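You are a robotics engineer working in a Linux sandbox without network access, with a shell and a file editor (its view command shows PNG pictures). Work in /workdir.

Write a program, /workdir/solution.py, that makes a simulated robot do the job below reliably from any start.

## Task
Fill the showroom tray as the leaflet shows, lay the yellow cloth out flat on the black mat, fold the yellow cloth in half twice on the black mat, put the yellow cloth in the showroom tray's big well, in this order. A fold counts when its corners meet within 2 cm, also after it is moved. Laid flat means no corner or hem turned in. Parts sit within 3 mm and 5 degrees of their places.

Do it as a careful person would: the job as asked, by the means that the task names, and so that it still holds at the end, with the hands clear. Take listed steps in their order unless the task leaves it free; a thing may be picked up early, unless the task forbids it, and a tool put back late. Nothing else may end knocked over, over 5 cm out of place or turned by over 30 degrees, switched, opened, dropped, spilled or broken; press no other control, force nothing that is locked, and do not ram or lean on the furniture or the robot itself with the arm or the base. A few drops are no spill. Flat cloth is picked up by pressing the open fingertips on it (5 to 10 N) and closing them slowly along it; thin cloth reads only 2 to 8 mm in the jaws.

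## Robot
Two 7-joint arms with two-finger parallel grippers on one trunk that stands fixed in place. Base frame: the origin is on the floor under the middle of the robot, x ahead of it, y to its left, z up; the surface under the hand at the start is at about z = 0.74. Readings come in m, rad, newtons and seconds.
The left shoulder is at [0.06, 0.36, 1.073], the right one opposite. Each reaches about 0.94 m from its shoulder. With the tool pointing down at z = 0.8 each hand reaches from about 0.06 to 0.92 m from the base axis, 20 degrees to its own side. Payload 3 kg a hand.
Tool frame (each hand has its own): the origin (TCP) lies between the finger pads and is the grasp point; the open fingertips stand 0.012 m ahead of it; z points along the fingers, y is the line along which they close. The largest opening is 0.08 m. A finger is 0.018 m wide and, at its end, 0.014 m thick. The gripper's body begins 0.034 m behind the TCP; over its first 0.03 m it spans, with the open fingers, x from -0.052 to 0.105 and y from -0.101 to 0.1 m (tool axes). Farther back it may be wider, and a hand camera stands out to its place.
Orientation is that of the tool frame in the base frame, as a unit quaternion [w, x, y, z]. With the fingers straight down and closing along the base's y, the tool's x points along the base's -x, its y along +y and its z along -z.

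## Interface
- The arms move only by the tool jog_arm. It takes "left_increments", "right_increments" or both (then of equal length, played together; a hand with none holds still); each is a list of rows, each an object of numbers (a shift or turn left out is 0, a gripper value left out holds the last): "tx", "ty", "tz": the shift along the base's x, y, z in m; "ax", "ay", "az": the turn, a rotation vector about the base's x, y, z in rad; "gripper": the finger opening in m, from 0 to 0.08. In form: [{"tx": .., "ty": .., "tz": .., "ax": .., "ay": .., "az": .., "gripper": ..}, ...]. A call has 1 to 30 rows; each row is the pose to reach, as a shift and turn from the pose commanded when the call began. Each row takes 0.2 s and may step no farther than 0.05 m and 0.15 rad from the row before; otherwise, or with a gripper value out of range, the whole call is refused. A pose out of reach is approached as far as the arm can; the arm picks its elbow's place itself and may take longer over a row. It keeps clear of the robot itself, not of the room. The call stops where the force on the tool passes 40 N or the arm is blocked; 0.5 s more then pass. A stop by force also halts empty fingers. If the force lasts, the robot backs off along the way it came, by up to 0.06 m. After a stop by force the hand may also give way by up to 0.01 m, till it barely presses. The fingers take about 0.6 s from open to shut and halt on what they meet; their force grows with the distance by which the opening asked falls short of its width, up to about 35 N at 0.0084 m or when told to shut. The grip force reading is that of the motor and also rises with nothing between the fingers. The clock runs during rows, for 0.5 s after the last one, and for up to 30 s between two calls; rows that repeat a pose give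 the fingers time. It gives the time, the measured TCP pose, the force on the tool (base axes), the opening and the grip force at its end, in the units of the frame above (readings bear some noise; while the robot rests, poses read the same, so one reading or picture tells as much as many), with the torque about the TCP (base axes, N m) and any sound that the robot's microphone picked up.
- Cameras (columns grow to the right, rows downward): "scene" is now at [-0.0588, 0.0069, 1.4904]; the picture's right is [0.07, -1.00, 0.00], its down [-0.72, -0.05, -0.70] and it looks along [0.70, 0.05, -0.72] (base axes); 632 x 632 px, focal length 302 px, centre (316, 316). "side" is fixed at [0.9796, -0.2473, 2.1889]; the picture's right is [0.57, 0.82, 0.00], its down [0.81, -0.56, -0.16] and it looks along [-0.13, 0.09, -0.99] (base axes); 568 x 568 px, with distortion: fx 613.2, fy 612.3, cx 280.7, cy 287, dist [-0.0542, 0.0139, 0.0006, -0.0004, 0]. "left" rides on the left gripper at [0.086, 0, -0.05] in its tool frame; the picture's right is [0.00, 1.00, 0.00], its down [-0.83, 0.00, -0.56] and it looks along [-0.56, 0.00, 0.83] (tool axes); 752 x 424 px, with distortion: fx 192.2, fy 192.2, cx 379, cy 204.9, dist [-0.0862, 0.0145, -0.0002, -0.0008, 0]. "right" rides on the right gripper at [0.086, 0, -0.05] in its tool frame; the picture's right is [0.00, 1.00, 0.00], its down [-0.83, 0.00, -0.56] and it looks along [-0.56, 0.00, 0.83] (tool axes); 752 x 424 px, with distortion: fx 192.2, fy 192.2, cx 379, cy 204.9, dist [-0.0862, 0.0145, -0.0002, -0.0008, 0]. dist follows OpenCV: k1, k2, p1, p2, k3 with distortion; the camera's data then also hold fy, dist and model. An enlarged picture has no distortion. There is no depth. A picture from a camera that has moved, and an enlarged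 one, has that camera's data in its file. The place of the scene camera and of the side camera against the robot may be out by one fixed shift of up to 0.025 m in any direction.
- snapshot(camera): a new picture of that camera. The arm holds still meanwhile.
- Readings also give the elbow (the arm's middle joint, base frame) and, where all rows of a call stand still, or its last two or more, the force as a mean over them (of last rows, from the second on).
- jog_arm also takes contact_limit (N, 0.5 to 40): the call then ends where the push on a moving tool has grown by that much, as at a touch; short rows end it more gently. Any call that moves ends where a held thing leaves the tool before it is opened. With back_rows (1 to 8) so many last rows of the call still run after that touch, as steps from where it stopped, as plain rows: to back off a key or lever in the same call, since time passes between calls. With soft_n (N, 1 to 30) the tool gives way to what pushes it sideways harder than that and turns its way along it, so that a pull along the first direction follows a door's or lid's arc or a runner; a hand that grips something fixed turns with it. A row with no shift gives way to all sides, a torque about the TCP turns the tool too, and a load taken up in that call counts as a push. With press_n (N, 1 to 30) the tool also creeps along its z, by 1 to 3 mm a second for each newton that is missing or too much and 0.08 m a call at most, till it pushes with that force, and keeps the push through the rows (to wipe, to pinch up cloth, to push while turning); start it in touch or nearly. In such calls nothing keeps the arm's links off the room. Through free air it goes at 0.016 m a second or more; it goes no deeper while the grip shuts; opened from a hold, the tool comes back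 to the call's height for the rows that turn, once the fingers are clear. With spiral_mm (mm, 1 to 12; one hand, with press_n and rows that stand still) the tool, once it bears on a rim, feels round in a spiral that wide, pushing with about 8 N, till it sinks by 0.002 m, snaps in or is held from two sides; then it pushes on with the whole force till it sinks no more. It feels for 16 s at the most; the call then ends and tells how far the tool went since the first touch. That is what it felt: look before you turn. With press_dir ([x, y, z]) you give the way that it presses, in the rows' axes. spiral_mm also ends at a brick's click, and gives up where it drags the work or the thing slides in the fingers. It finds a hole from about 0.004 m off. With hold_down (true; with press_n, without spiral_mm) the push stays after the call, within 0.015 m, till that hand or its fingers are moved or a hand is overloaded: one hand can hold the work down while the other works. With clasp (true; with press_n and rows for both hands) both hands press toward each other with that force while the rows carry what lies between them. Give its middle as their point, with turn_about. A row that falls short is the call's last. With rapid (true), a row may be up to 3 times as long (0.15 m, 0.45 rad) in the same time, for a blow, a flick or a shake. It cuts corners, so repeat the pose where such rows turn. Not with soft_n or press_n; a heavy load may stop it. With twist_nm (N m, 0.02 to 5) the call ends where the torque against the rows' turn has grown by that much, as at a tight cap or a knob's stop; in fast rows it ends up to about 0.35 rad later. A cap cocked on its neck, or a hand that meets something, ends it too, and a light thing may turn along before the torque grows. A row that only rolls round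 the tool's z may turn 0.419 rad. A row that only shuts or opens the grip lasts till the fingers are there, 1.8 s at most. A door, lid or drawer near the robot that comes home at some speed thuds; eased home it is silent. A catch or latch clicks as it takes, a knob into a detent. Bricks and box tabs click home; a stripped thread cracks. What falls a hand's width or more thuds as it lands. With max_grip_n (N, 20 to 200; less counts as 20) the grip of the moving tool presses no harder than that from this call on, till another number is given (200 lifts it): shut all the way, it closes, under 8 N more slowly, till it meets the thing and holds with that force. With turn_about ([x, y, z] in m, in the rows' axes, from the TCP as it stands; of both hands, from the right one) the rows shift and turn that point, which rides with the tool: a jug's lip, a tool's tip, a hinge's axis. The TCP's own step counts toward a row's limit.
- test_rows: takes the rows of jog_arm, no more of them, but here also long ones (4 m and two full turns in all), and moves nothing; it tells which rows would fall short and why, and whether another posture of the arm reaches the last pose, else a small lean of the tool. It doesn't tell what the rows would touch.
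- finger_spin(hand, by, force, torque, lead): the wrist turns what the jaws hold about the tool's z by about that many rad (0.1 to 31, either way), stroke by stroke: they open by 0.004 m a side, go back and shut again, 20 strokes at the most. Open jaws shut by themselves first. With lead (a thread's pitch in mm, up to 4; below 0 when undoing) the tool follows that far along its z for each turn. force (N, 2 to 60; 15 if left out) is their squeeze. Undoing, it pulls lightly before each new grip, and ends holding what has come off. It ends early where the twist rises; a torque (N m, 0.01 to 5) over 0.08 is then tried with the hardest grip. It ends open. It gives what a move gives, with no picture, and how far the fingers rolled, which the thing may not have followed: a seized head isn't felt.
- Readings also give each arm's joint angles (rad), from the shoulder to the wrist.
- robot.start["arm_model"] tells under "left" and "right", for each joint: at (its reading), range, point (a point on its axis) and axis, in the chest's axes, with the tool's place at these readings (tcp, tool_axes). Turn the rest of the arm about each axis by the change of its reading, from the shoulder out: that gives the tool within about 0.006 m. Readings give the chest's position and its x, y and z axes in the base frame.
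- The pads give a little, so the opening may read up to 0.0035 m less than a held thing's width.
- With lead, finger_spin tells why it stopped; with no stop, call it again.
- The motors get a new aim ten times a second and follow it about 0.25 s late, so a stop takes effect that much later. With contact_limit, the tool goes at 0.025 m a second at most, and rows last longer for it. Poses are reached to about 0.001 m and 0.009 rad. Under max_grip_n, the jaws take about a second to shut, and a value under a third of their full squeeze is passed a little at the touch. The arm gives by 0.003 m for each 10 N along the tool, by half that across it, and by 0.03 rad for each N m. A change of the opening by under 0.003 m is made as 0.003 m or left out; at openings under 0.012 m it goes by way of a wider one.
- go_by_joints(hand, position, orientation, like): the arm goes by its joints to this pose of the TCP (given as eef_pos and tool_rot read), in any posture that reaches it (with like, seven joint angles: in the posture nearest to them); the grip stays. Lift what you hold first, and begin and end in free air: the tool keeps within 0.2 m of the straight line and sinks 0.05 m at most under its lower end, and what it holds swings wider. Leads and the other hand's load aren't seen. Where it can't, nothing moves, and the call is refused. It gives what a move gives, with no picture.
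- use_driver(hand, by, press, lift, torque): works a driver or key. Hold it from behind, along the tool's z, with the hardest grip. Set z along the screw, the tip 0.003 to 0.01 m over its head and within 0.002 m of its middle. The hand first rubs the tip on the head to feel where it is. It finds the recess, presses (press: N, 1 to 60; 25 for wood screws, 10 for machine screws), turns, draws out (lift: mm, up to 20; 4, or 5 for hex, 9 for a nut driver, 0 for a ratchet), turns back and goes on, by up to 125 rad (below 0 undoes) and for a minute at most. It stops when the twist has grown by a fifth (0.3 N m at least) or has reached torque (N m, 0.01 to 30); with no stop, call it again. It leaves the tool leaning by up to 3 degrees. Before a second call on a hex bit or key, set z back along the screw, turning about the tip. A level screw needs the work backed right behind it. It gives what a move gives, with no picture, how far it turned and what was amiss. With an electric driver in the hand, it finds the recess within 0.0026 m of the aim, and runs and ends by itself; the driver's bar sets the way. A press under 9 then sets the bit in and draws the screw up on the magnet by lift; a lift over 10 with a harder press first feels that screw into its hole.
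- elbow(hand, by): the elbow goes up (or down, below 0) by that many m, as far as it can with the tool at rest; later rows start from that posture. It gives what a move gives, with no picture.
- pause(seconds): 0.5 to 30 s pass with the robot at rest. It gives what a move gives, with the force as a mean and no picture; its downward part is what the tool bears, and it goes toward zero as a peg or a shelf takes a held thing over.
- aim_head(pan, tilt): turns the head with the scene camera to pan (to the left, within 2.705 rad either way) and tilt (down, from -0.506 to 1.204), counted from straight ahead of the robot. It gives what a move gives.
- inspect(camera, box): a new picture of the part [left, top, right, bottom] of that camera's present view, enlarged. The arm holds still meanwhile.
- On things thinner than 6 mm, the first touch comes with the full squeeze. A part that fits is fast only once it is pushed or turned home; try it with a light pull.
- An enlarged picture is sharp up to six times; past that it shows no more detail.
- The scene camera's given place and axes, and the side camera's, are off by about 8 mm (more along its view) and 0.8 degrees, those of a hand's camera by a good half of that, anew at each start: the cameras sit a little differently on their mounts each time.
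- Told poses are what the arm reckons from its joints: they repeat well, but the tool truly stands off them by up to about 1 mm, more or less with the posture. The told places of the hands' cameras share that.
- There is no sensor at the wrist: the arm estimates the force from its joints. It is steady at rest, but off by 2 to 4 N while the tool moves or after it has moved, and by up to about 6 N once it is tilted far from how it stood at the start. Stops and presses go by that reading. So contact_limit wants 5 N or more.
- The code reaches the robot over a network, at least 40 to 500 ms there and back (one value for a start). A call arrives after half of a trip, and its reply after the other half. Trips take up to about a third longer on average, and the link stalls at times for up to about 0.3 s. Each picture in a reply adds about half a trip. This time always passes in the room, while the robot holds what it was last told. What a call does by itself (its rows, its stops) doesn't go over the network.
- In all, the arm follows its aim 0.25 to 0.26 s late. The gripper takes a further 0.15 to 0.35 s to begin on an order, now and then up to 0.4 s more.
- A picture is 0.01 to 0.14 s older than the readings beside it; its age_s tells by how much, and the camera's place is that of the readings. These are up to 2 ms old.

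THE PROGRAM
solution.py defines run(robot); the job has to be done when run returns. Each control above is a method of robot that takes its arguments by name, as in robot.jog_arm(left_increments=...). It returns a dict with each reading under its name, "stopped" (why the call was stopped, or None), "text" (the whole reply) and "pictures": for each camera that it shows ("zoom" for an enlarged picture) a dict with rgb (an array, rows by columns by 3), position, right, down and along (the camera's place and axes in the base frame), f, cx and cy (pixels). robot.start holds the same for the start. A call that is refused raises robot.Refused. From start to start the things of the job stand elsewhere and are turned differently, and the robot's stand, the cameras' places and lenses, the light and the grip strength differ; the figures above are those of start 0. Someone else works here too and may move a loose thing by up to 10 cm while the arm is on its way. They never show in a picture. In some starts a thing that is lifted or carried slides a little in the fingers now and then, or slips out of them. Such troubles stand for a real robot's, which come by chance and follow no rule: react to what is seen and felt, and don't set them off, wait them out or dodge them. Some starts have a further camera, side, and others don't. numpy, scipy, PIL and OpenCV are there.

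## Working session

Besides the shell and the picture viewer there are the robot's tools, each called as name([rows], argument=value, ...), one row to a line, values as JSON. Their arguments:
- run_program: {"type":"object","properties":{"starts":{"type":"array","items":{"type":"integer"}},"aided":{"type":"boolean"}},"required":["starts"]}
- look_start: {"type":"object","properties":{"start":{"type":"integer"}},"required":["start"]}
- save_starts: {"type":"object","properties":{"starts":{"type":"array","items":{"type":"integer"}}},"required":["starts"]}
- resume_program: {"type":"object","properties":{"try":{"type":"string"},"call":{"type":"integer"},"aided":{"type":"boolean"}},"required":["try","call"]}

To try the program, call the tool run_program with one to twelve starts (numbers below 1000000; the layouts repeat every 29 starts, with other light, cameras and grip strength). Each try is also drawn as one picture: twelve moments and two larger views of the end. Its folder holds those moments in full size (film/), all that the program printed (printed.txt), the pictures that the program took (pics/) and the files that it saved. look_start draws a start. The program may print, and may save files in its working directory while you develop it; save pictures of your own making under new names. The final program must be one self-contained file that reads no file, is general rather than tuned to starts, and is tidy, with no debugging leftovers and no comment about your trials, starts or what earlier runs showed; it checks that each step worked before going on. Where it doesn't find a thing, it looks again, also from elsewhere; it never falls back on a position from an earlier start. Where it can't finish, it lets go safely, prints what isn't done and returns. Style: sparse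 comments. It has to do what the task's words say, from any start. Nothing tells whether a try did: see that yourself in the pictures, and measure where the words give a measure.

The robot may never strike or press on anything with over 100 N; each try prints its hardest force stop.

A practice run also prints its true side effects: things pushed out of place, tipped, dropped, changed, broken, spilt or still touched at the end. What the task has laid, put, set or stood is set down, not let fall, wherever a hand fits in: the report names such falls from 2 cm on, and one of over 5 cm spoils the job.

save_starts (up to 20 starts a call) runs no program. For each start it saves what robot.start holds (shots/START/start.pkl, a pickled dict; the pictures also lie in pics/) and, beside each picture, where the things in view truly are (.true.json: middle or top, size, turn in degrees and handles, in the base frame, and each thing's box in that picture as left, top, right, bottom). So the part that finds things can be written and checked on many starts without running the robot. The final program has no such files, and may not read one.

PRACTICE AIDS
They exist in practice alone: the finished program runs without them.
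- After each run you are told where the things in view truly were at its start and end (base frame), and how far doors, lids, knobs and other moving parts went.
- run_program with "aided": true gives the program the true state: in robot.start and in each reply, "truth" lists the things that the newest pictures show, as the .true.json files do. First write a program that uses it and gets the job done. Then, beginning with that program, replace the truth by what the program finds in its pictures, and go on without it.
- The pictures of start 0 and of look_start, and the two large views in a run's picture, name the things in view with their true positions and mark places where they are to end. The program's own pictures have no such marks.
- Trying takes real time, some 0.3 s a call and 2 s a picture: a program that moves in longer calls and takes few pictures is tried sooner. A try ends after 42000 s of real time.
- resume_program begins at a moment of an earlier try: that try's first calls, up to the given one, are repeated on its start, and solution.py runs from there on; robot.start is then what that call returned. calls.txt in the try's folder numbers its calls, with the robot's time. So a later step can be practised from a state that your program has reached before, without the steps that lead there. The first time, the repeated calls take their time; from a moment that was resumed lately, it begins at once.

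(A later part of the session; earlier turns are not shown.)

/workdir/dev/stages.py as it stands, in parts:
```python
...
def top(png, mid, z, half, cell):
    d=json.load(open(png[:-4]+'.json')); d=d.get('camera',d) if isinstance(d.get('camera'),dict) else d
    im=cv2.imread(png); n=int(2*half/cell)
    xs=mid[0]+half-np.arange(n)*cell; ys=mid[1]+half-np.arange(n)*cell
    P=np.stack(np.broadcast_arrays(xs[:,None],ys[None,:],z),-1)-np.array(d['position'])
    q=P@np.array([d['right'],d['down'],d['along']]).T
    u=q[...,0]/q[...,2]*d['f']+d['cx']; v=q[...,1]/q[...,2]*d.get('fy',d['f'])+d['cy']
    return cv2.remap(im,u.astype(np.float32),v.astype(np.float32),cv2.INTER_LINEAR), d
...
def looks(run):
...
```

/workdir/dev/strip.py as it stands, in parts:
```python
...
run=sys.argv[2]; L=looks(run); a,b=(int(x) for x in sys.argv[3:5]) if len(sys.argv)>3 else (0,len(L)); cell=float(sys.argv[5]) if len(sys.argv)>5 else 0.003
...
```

View /tmp/st129s.jpg

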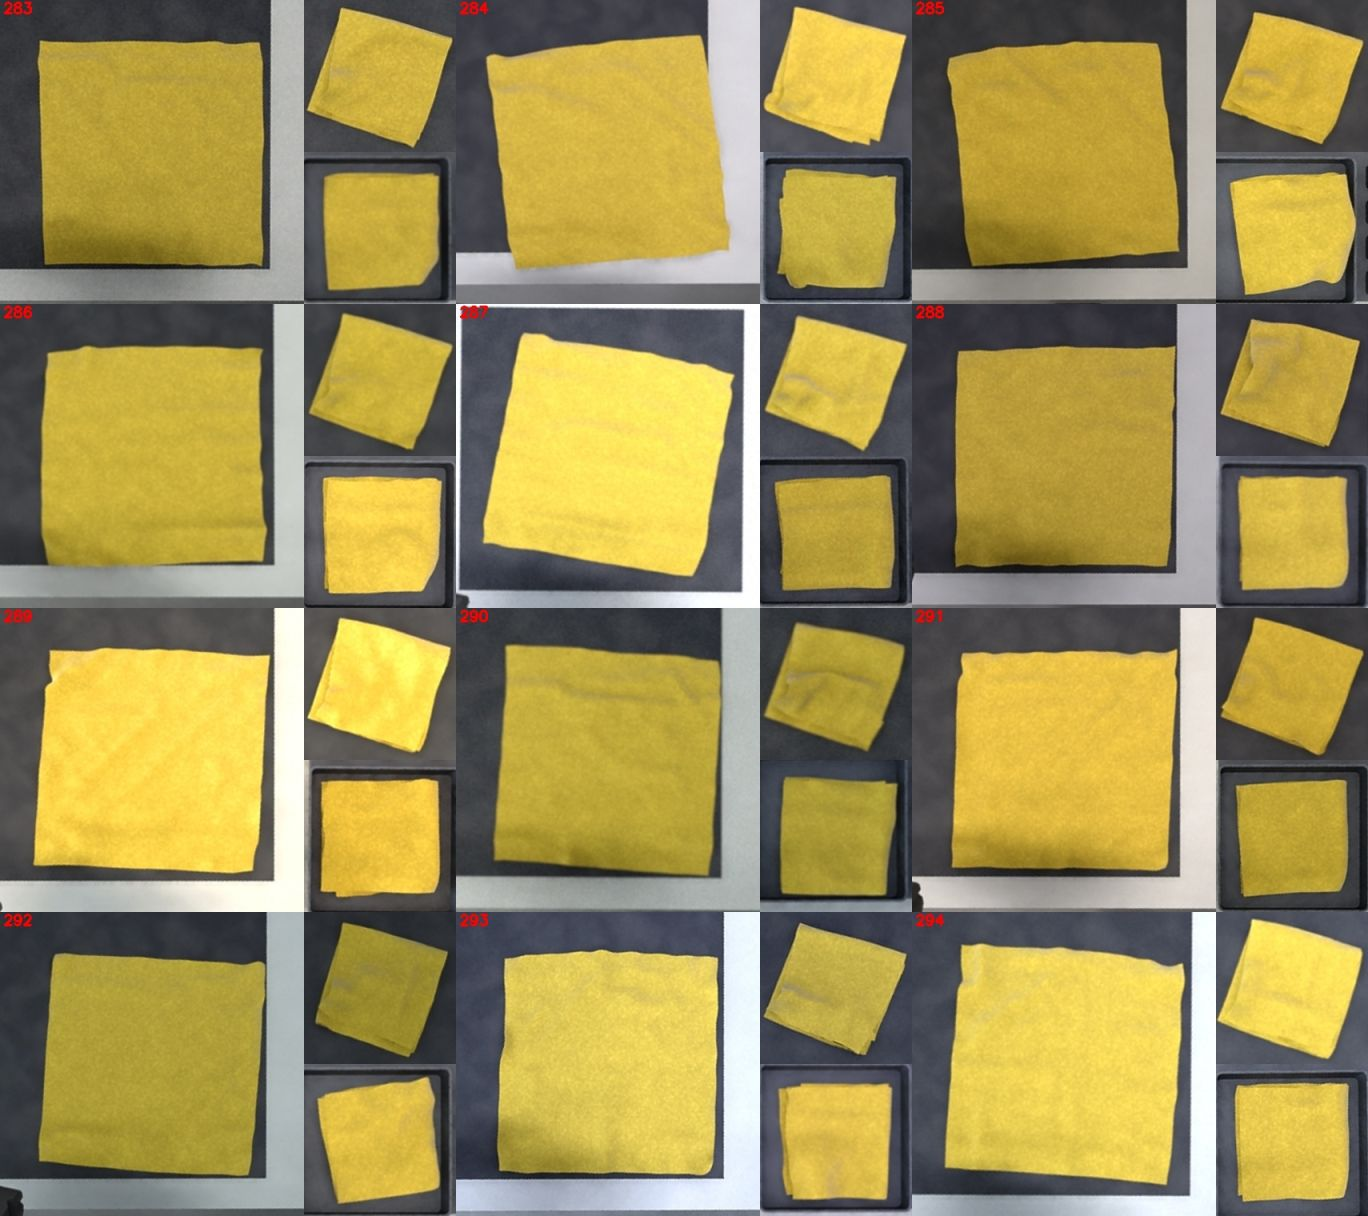

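View /tmp/fin129.jpg

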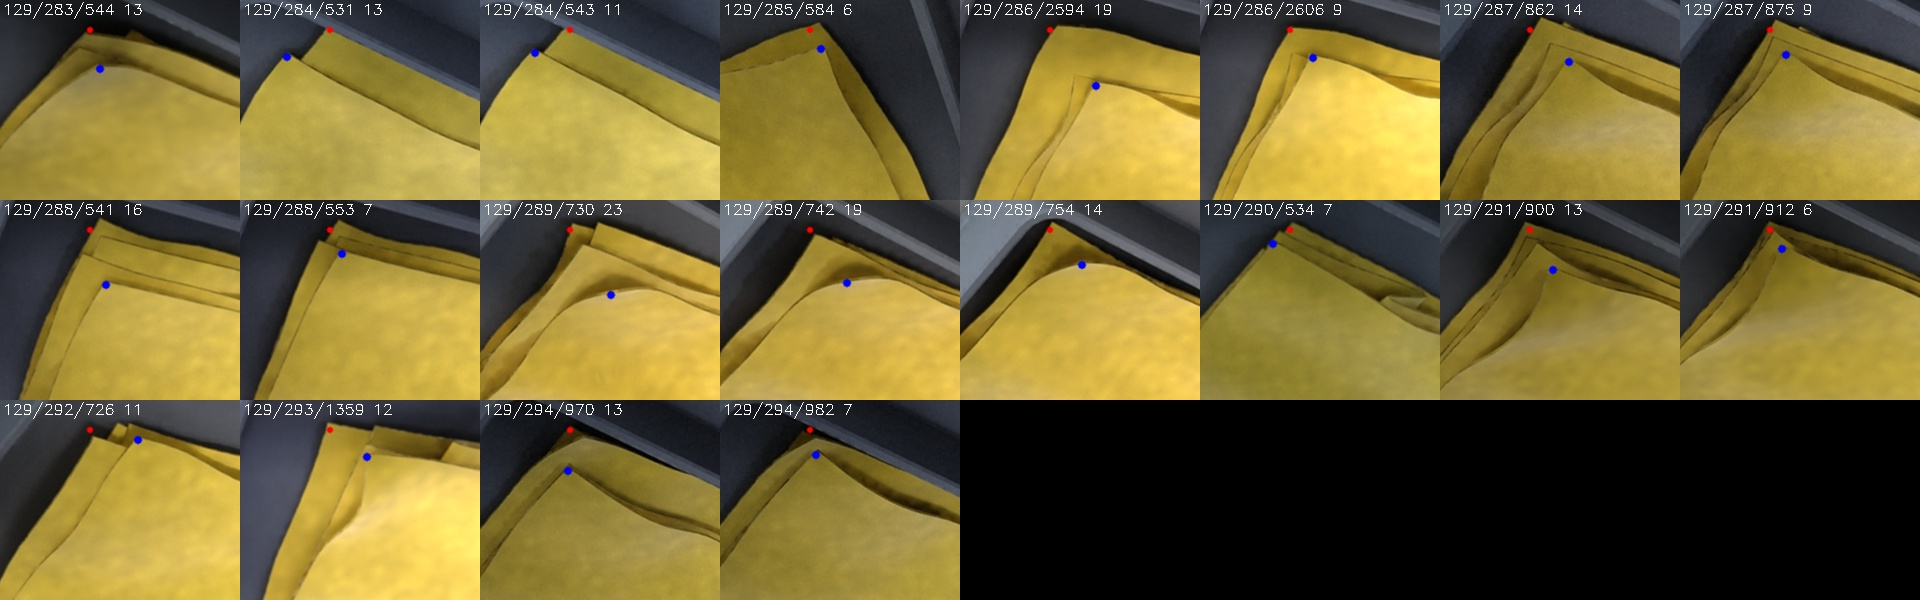

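```bash
cd /workdir && python3 - <<'E'
import sys; sys.path.insert(0,'dev')
from stages import *
T=[]
def tile(run,n,off,half,z):
    L={int(l[0].split('/')[-1].split('_')[0]):l for l in looks(run)}
    l=L[n]; im=top(l[0],l[1]+off,z,half,2*half/330)[0]; im=cv2.resize(im,(330,330))
    cv2.putText(im,f'{run[-3:]}/{n}',(4,16),0,0.6,(0,0,255),2); T.append(im)
tile('runs/129_start284',415,[0,0],0.2,0.746)
tile('runs/129_start284',486,[0,0],0.1,0.748)
tile('runs/129_start284',529,[0,0],0.1,0.752)
tile('runs/129_start284',541,[0,0],0.1,0.752)
tile('runs/129_start289',626,[0.11,0.11],0.06,0.746)
tile('runs/129_start285',478,[0.11,0.12],0.06,0.746)
tile('runs/129_start294',855,[0.11,0.12],0.06,0.746)
tile('runs/129_start285',580,[0,0],0.12,0.752)
cv2.imwrite('/tmp/c129.jpg',np.vstack([np.hstack(T[:4]),np.hstack(T[4:])]),[1,85])
E
cmp solution.py runs/129_start284/solution.py && echo same
head -30 runs/129_start286/calls.txt; grep -il -E "slip|left the|leaves|thud" runs/129_start*/*.txt; cat dev/strip.py
```

```text
same
1 3.2 s jog_arm
2 5.2 s jog_arm
3 5.3 s snapshot
4 9.3 s jog_arm
5 11.1 s jog_arm
6 12.8 s jog_arm
7 14.6 s jog_arm
8 16.1 s jog_arm
9 16.9 s jog_arm
10 20.1 s jog_arm
11 20.2 s inspect
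12 21.7 s jog_arm
13 21.8 s inspect
14 24.4 s jog_arm
15 24.5 s inspect
16 26.0 s jog_arm
17 26.1 s inspect
18 29.1 s jog_arm
19 29.2 s inspect
20 30.6 s jog_arm
21 30.7 s inspect
22 34.1 s jog_arm
23 34.2 s inspect
24 35.9 s jog_arm
25 36.0 s inspect
26 41.7 s jog_arm
27 43.7 s jog_arm
28 43.8 s snapshot
29 45.1 s jog_arm
30 45.2 s snapshot
import sys; sys.path.insert(0,'/workdir/dev')
from stages import *
run=sys.argv[2]; L=looks(run); a,b=(int(x) for x in sys.argv[3:5]) if len(sys.argv)>3 else (0,len(L)); cell=float(sys.argv[5]) if len(sys.argv)>5 else 0.003
print(len(L),' '.join(f'{i}:{l[2]*100:.0f}' for i,l in enumerate(L)))
T=[]
for i,l in list(enumerate(L))[a:b]:
    t=top(l[0],l[1],0.746,0.1951,cell)[0]; cv2.putText(t,f"{i}",(2,12),0,0.45,(0,0,255),1); T.append(t)
n=1900//T[0].shape[1]
while len(T)%n: T.append(0*T[0])
cv2.imwrite(sys.argv[1],np.vstack([np.hstack(T[i:i+n]) for i in range(0,len(T),n)]))
```

View /tmp/c129.jpg

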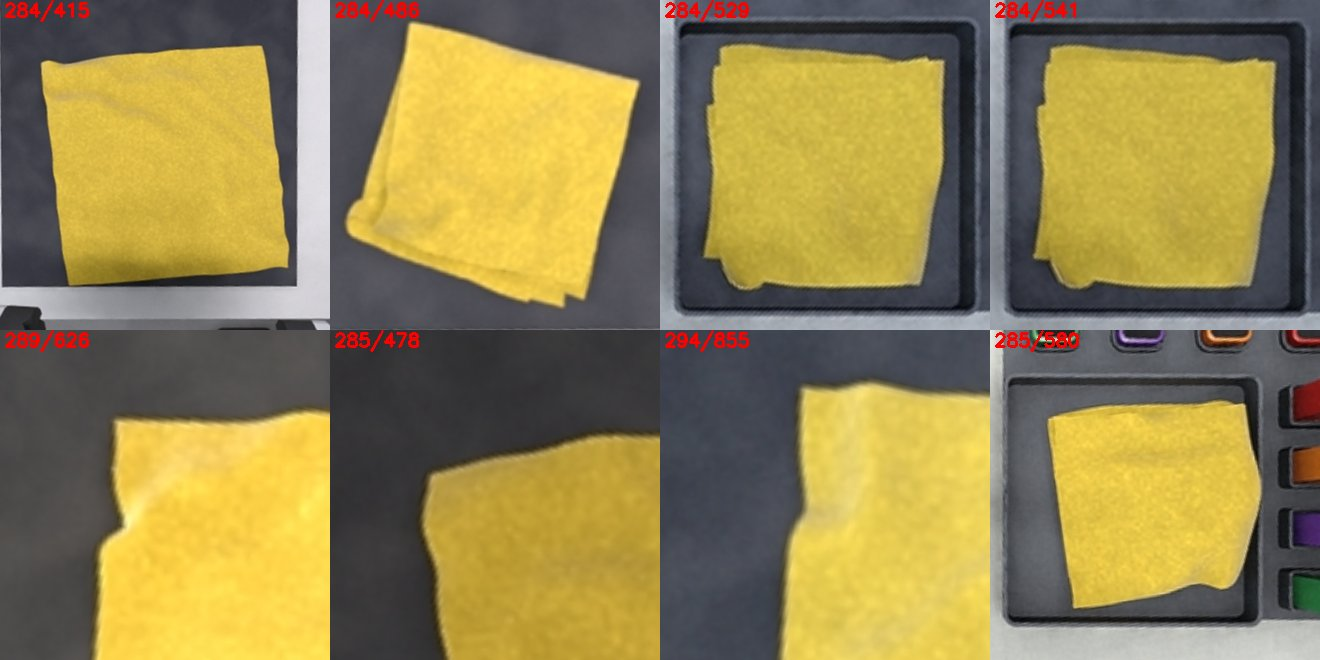

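```bash
cd /workdir && cat dev/sheet.py && python3 - <<'E'
import re,glob,json,sys
sys.path.insert(0,'dev')
from stages import looks
for s in range(283,295):
    run=f'runs/129_start{s}'
    L=[l.split() for l in open(run+'/calls.txt')]
    p=''.join({'jog_arm':'j','snapshot':'S','inspect':'I'}.get(l[3],'?') for l in L if len(l)>3)
    last=p.rfind('S'); 
    segs=p[:last+25].split('S')
    print(s,last,' '.join(re.sub('j+',lambda m:str(len(m.group())),x) for x in segs[1:]))
E
```

```text
import sys,glob,cv2,numpy as np,json
run,a,b,w=sys.argv[2],int(sys.argv[3]),int(sys.argv[4]),int(sys.argv[5])
T=[]
for p in sorted(glob.glob(run+'/pics/*_zoom.png'),key=lambda p:int(p.split('/')[-1].split('_')[0])):
    n=int(p.split('/')[-1].split('_')[0])
    if a<=n<=b:
        im=cv2.imread(p); h=w*3//4; s=min(w/im.shape[1],h/im.shape[0]); im=cv2.resize(im,None,fx=s,fy=s,interpolation=cv2.INTER_AREA)[:h,:w]
        t=np.zeros((h,w,3),np.uint8); t[:im.shape[0],:im.shape[1]]=im; cv2.putText(t,str(n),(2,13),0,0.5,(0,255,255),2); cv2.putText(t,str(n),(2,13),0,0.5,(0,0,255),1); T.append(t)
n=1800//w
while len(T)%n: T.append(0*T[0])
cv2.imwrite(sys.argv[1],np.vstack([np.hstack(T[i:i+n]) for i in range(0,len(T),n)]))
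283 256 7I1I1I1I1I1I1I1I2 1 1I1I1I1I1I1I1I1I1I1 I1I1I1I1 I4I4I1 I4I4I2 I4I4I2 I4I4I2 I4I4I2I1I1I1I1 I4I4I1 I4I4I1 I4I4I1 I4I4I1 I4I4I1 I5I4I1 I5I4I1 I5I4I1 I4I4I2 I5I4I1I1I1I3I2
284 279 7I1I1I1I1I1I1I1I2 1 1I1I1I1I1I1I1 I1I1I1I1 I4I4I1 I4I4I2 I4I4I2 I4I4I3 I5I4I2 I4I4I1I1I1I1I1 I4I4I2 I4I4I1 I4I4I1 I4I4I2 I4I4I1 I4I4I2 I4I4I1 I4I4I1 I4I4I1 I5I4I2 I5I4I1I1I1I2I3
285 315 7I1I1I1I1I1I1I1I2 1 1I1I1I1I1I1I1I1I1I1 I1I1I1I1 I4I4I1 I4I4I1 I4I4I1 I4I4I1 I4I4I2I1I1I1I2 I4I4I1 I5I4I1 I4I4I1 I4I4I1 I4I4I1 I4I4I1 I4I4I2 I4I4I1 I5I4I1 I5I2I4I1 II2I1I1I1I1I1 I5I4I1?1 I4I4I2 I4I4I1I1I1I2I4
286 285 7I1I1I1I1I1I1I1I2 1 1I1I1I1I1I1I1I1I1I1 I1I1I1I1 I4I4I2 I4I4I2 I4I4I1 I4I4I1 I4I4I2 I4I4I2I1I1I1I1 I4I4I2 I4I4I1 I5I4I1 I4I4I1 I7I1I1I1 I4I4I1 I4I4I1 I4I4I1 I4I4I2 I5I4I2 I4I4I1I1I1I2I4
287 292 7I1I1I1I1I1I1I1I2 1 1I1I1I1I1I1I1I1I1I1 I1I1I1I1 I4I4I1 I4I4I1 I4I4I1 I4I4I1 I4I4I1 I4I4I1I1I1I1I1 I4I4I2 I4I4I1 I4I4I2 I5I1I1 I4I4I1 I4I4I1I1 I4I4I1 I5I4I2 I4I4I1 I4I4I1 I4I4I2 I4I4I1I1I1I2I4
288 291 7I1I1I1I1I1I1I1I2 1 1I1I1I1I1I1I1I1I1I1 I1I1I1I1 I5I1I1 I4I4I2 I4I4I2 I4I4I1 I4I4I2 I4I4I1I1I1I1I1 I4I4I1 I4I4I1 I4I4I1 I4I4I1 I4I4I2 I4I4I2 I4I4I2 I7I1I1 I4I4I1 I4I4I1 I4I4I1 I5I4I1I1I1I2I3
289 314 7I1I1I1I1I1I1I1I2 1 1I1I1I1I1I1I1I1I1I1 I1I1I1I1 II4I4I1 I4I4I2 I5I4I1 I4I4I1 I4I4I1I2I1I1I1 I4I4I2 I4I4I2 I4I4I1 I5I4I1 I4I4I1 I5I4I1 I4I4I1 I5I4I1 I4I4I1 I5I4I1 I4I4I2 I4I4I2 I5I4I2 I4I4I1I1I1I3I3
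290 285 7I1I1I1I1I1I1I1I2 1 1I1I1I1I1I1I1I1I1I1 I1I1I1I2 I4I4I1 I4I4I1 I4I4I2 I5I4I2 I4I4I1 I4I4I2 I4I4I2I1I1I1I1 I4I4I1 I4I4I1 I4I4I1 I4I4I2 I4I4I1 I5I4I2 I4I4I2 I4I4I1 I4I4I2 I4I4I1I1I1I2I4
291 282 7I1I1I1I1I1I1I1I2 1 1I1I1I1I1I1I1I1I1I1I1I1I1 I1I1I1I1 I4I3I1 I4I4I1 I6I1I1 I4I4I1 I4I4I1 I4I4I1I1I1I1I1 I4I4I1 I4I4I1 I5I4I2 I4I4I1 I4I4I1 I4I4I1 I5I4I1 I4I4I1 I4I4I1 I5I4I1 I5I4I1I1I1I2I3
292 323 7I1I1I1I1I1I1I2 1 1I1I1I1I1I1I1 I1I1I1I1 I4I4I2 I5I4I2 I5I4I2 I4I4I2 I4I4I1I1I2I1 I4I4I2 I4I4I2 I5I4I1 I5I4I1 I4I4I2 I4I4I1 I4I4I1 II4I4I1 I4I4I2I2 I4I4I2 I4I4I2 I4I4I1 I4I4I2 I4I4I1 I4I4I1I1I1I2I4
293 279 7I1I1I1I1I1I1I2 1 1I1I1I1I1I1I1I1I1I1 I1I1I1I1 I4I4I1 I4I4I1 I4I4I1 I5I4I1 I4I4I2 I5I4I1 I4I4I1I1I1I1I2 I4I4I1 I4I4I1 I4I4I1 I4I4I1 I5I4I1 I4I4I1 I4I4I2 I4I4I1 I4I4I2 I5I4I1I1I1I2I3
294 298 7I1I1I1I1I1I1I1I2 1 1I1I1I1I1I1I1I1I1I1 I1I1I1I1 I4I4I1 I4I4I1 I5I4I1 I4I4I2 I4I4I2 I5I4I1 I4I4I1I1I1I1I2 I4I4I1 I4I4I1 I4I4I2 I5I4I1 I4I4I1 I4I4I1 I5I4I1 I4I4I1 I5I4I2 I5I4I1 I4I4I1I1I1I3I3
```

```bash
cd /workdir && python3 - <<'E'
import re,glob,cv2,numpy as np
rows=[]
for s in (285,286,287,288,291):
    run=f'runs/129_start{s}'
    L=[l.split() for l in open(run+'/calls.txt')]
    p=''.join({'jog_arm':'j','snapshot':'S','inspect':'I'}.get(l[3],'?') for l in L if len(l)>3)
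    Z=sorted(glob.glob(run+'/pics/*_zoom.png'),key=lambda p:int(p.split('/')[-1].split('_')[0]))
    assert len(Z)==p.count('I'),(len(Z),p.count('I'))
    for m in re.finditer(r'SIj{5,7}Ij{1,2}I',p):
        k=p[:m.start()].count('I'); T=[]
        for f in Z[k:k+6]:
            im=cv2.imread(f); w,h=230,170; sc=min(w/im.shape[1],h/im.shape[0]); im=cv2.resize(im,None,fx=sc,fy=sc,interpolation=cv2.INTER_AREA)[:h,:w]
            t=np.zeros((h,w,3),np.uint8); t[:im.shape[0],:im.shape[1]]=im; cv2.putText(t,f"{s}/{f.split('/')[-1][:-9]}",(2,13),0,0.5,(0,0,255),2); T.append(t)
        rows.append(np.hstack(T))
cv2.imwrite('/tmp/sl129.jpg',np.vstack(rows),[1,80]); print(len(rows))
E
grep -n -E "open\(|pickle|truth|imwrite|LAST|start [0-9]|run [0-9]" solution.py; head -20 solution.py; grep -c '#' solution.py
```

```text
6
"""Fill the showroom tray, lay the cloth flat, fold it twice and put it in the big well."""
import collections
import copy
import itertools
import math

import cv2
import numpy as np
from scipy import ndimage, optimize
from scipy.spatial.transform import Rotation

UP = np.array([0.0, 0.0, 1.0])
TIP = 0.012


class Trouble(Exception):
    """A step failed and could not be made good."""


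def norm(v):
37
```

View /tmp/sl129.jpg

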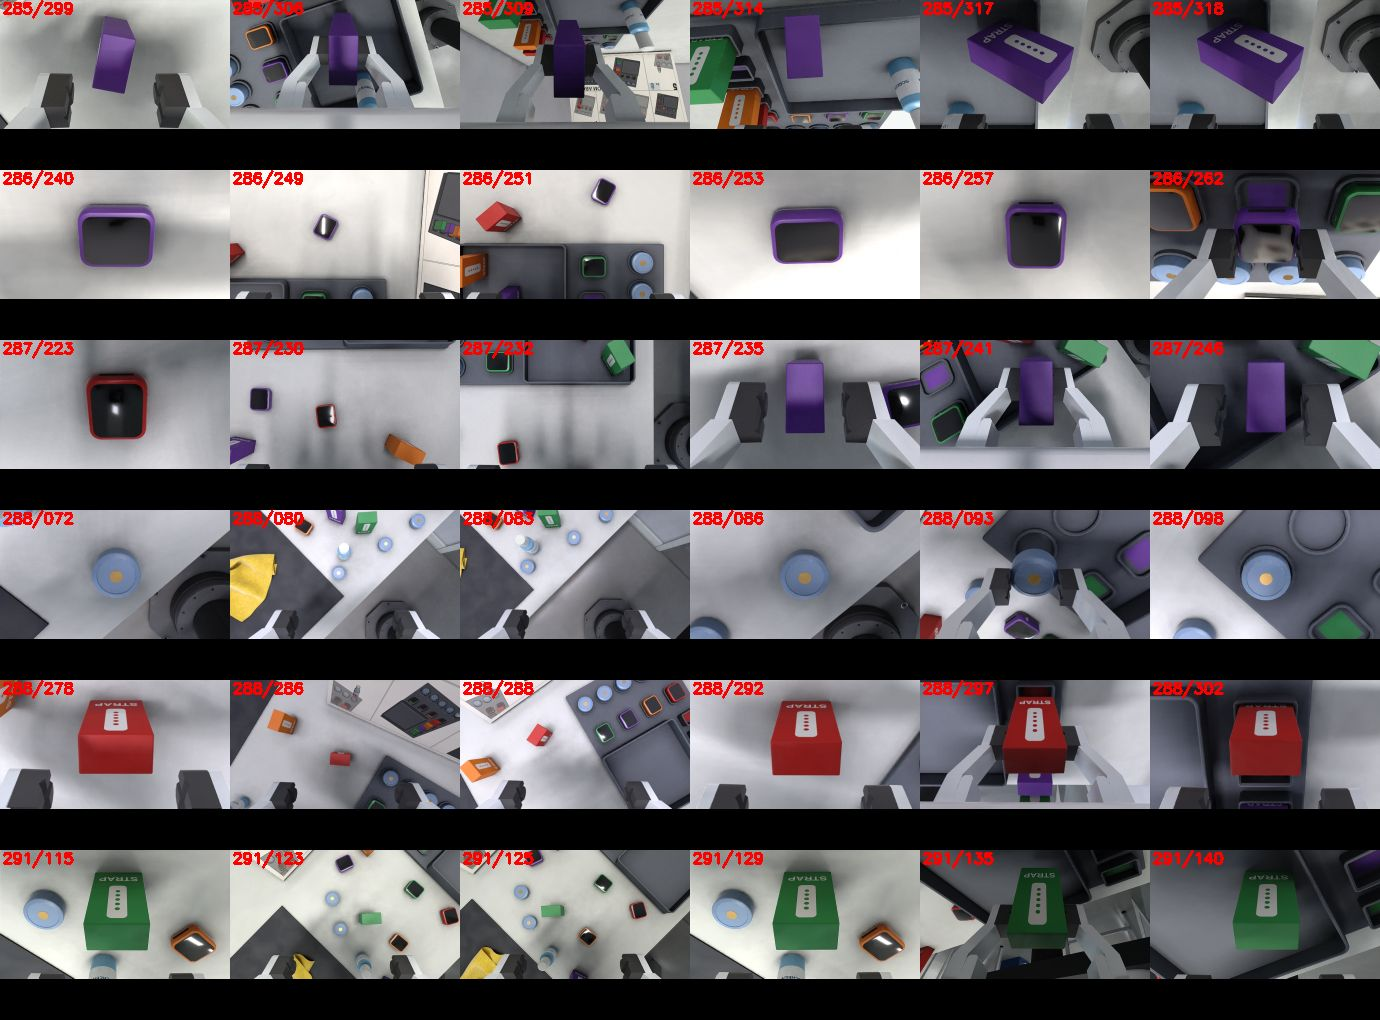

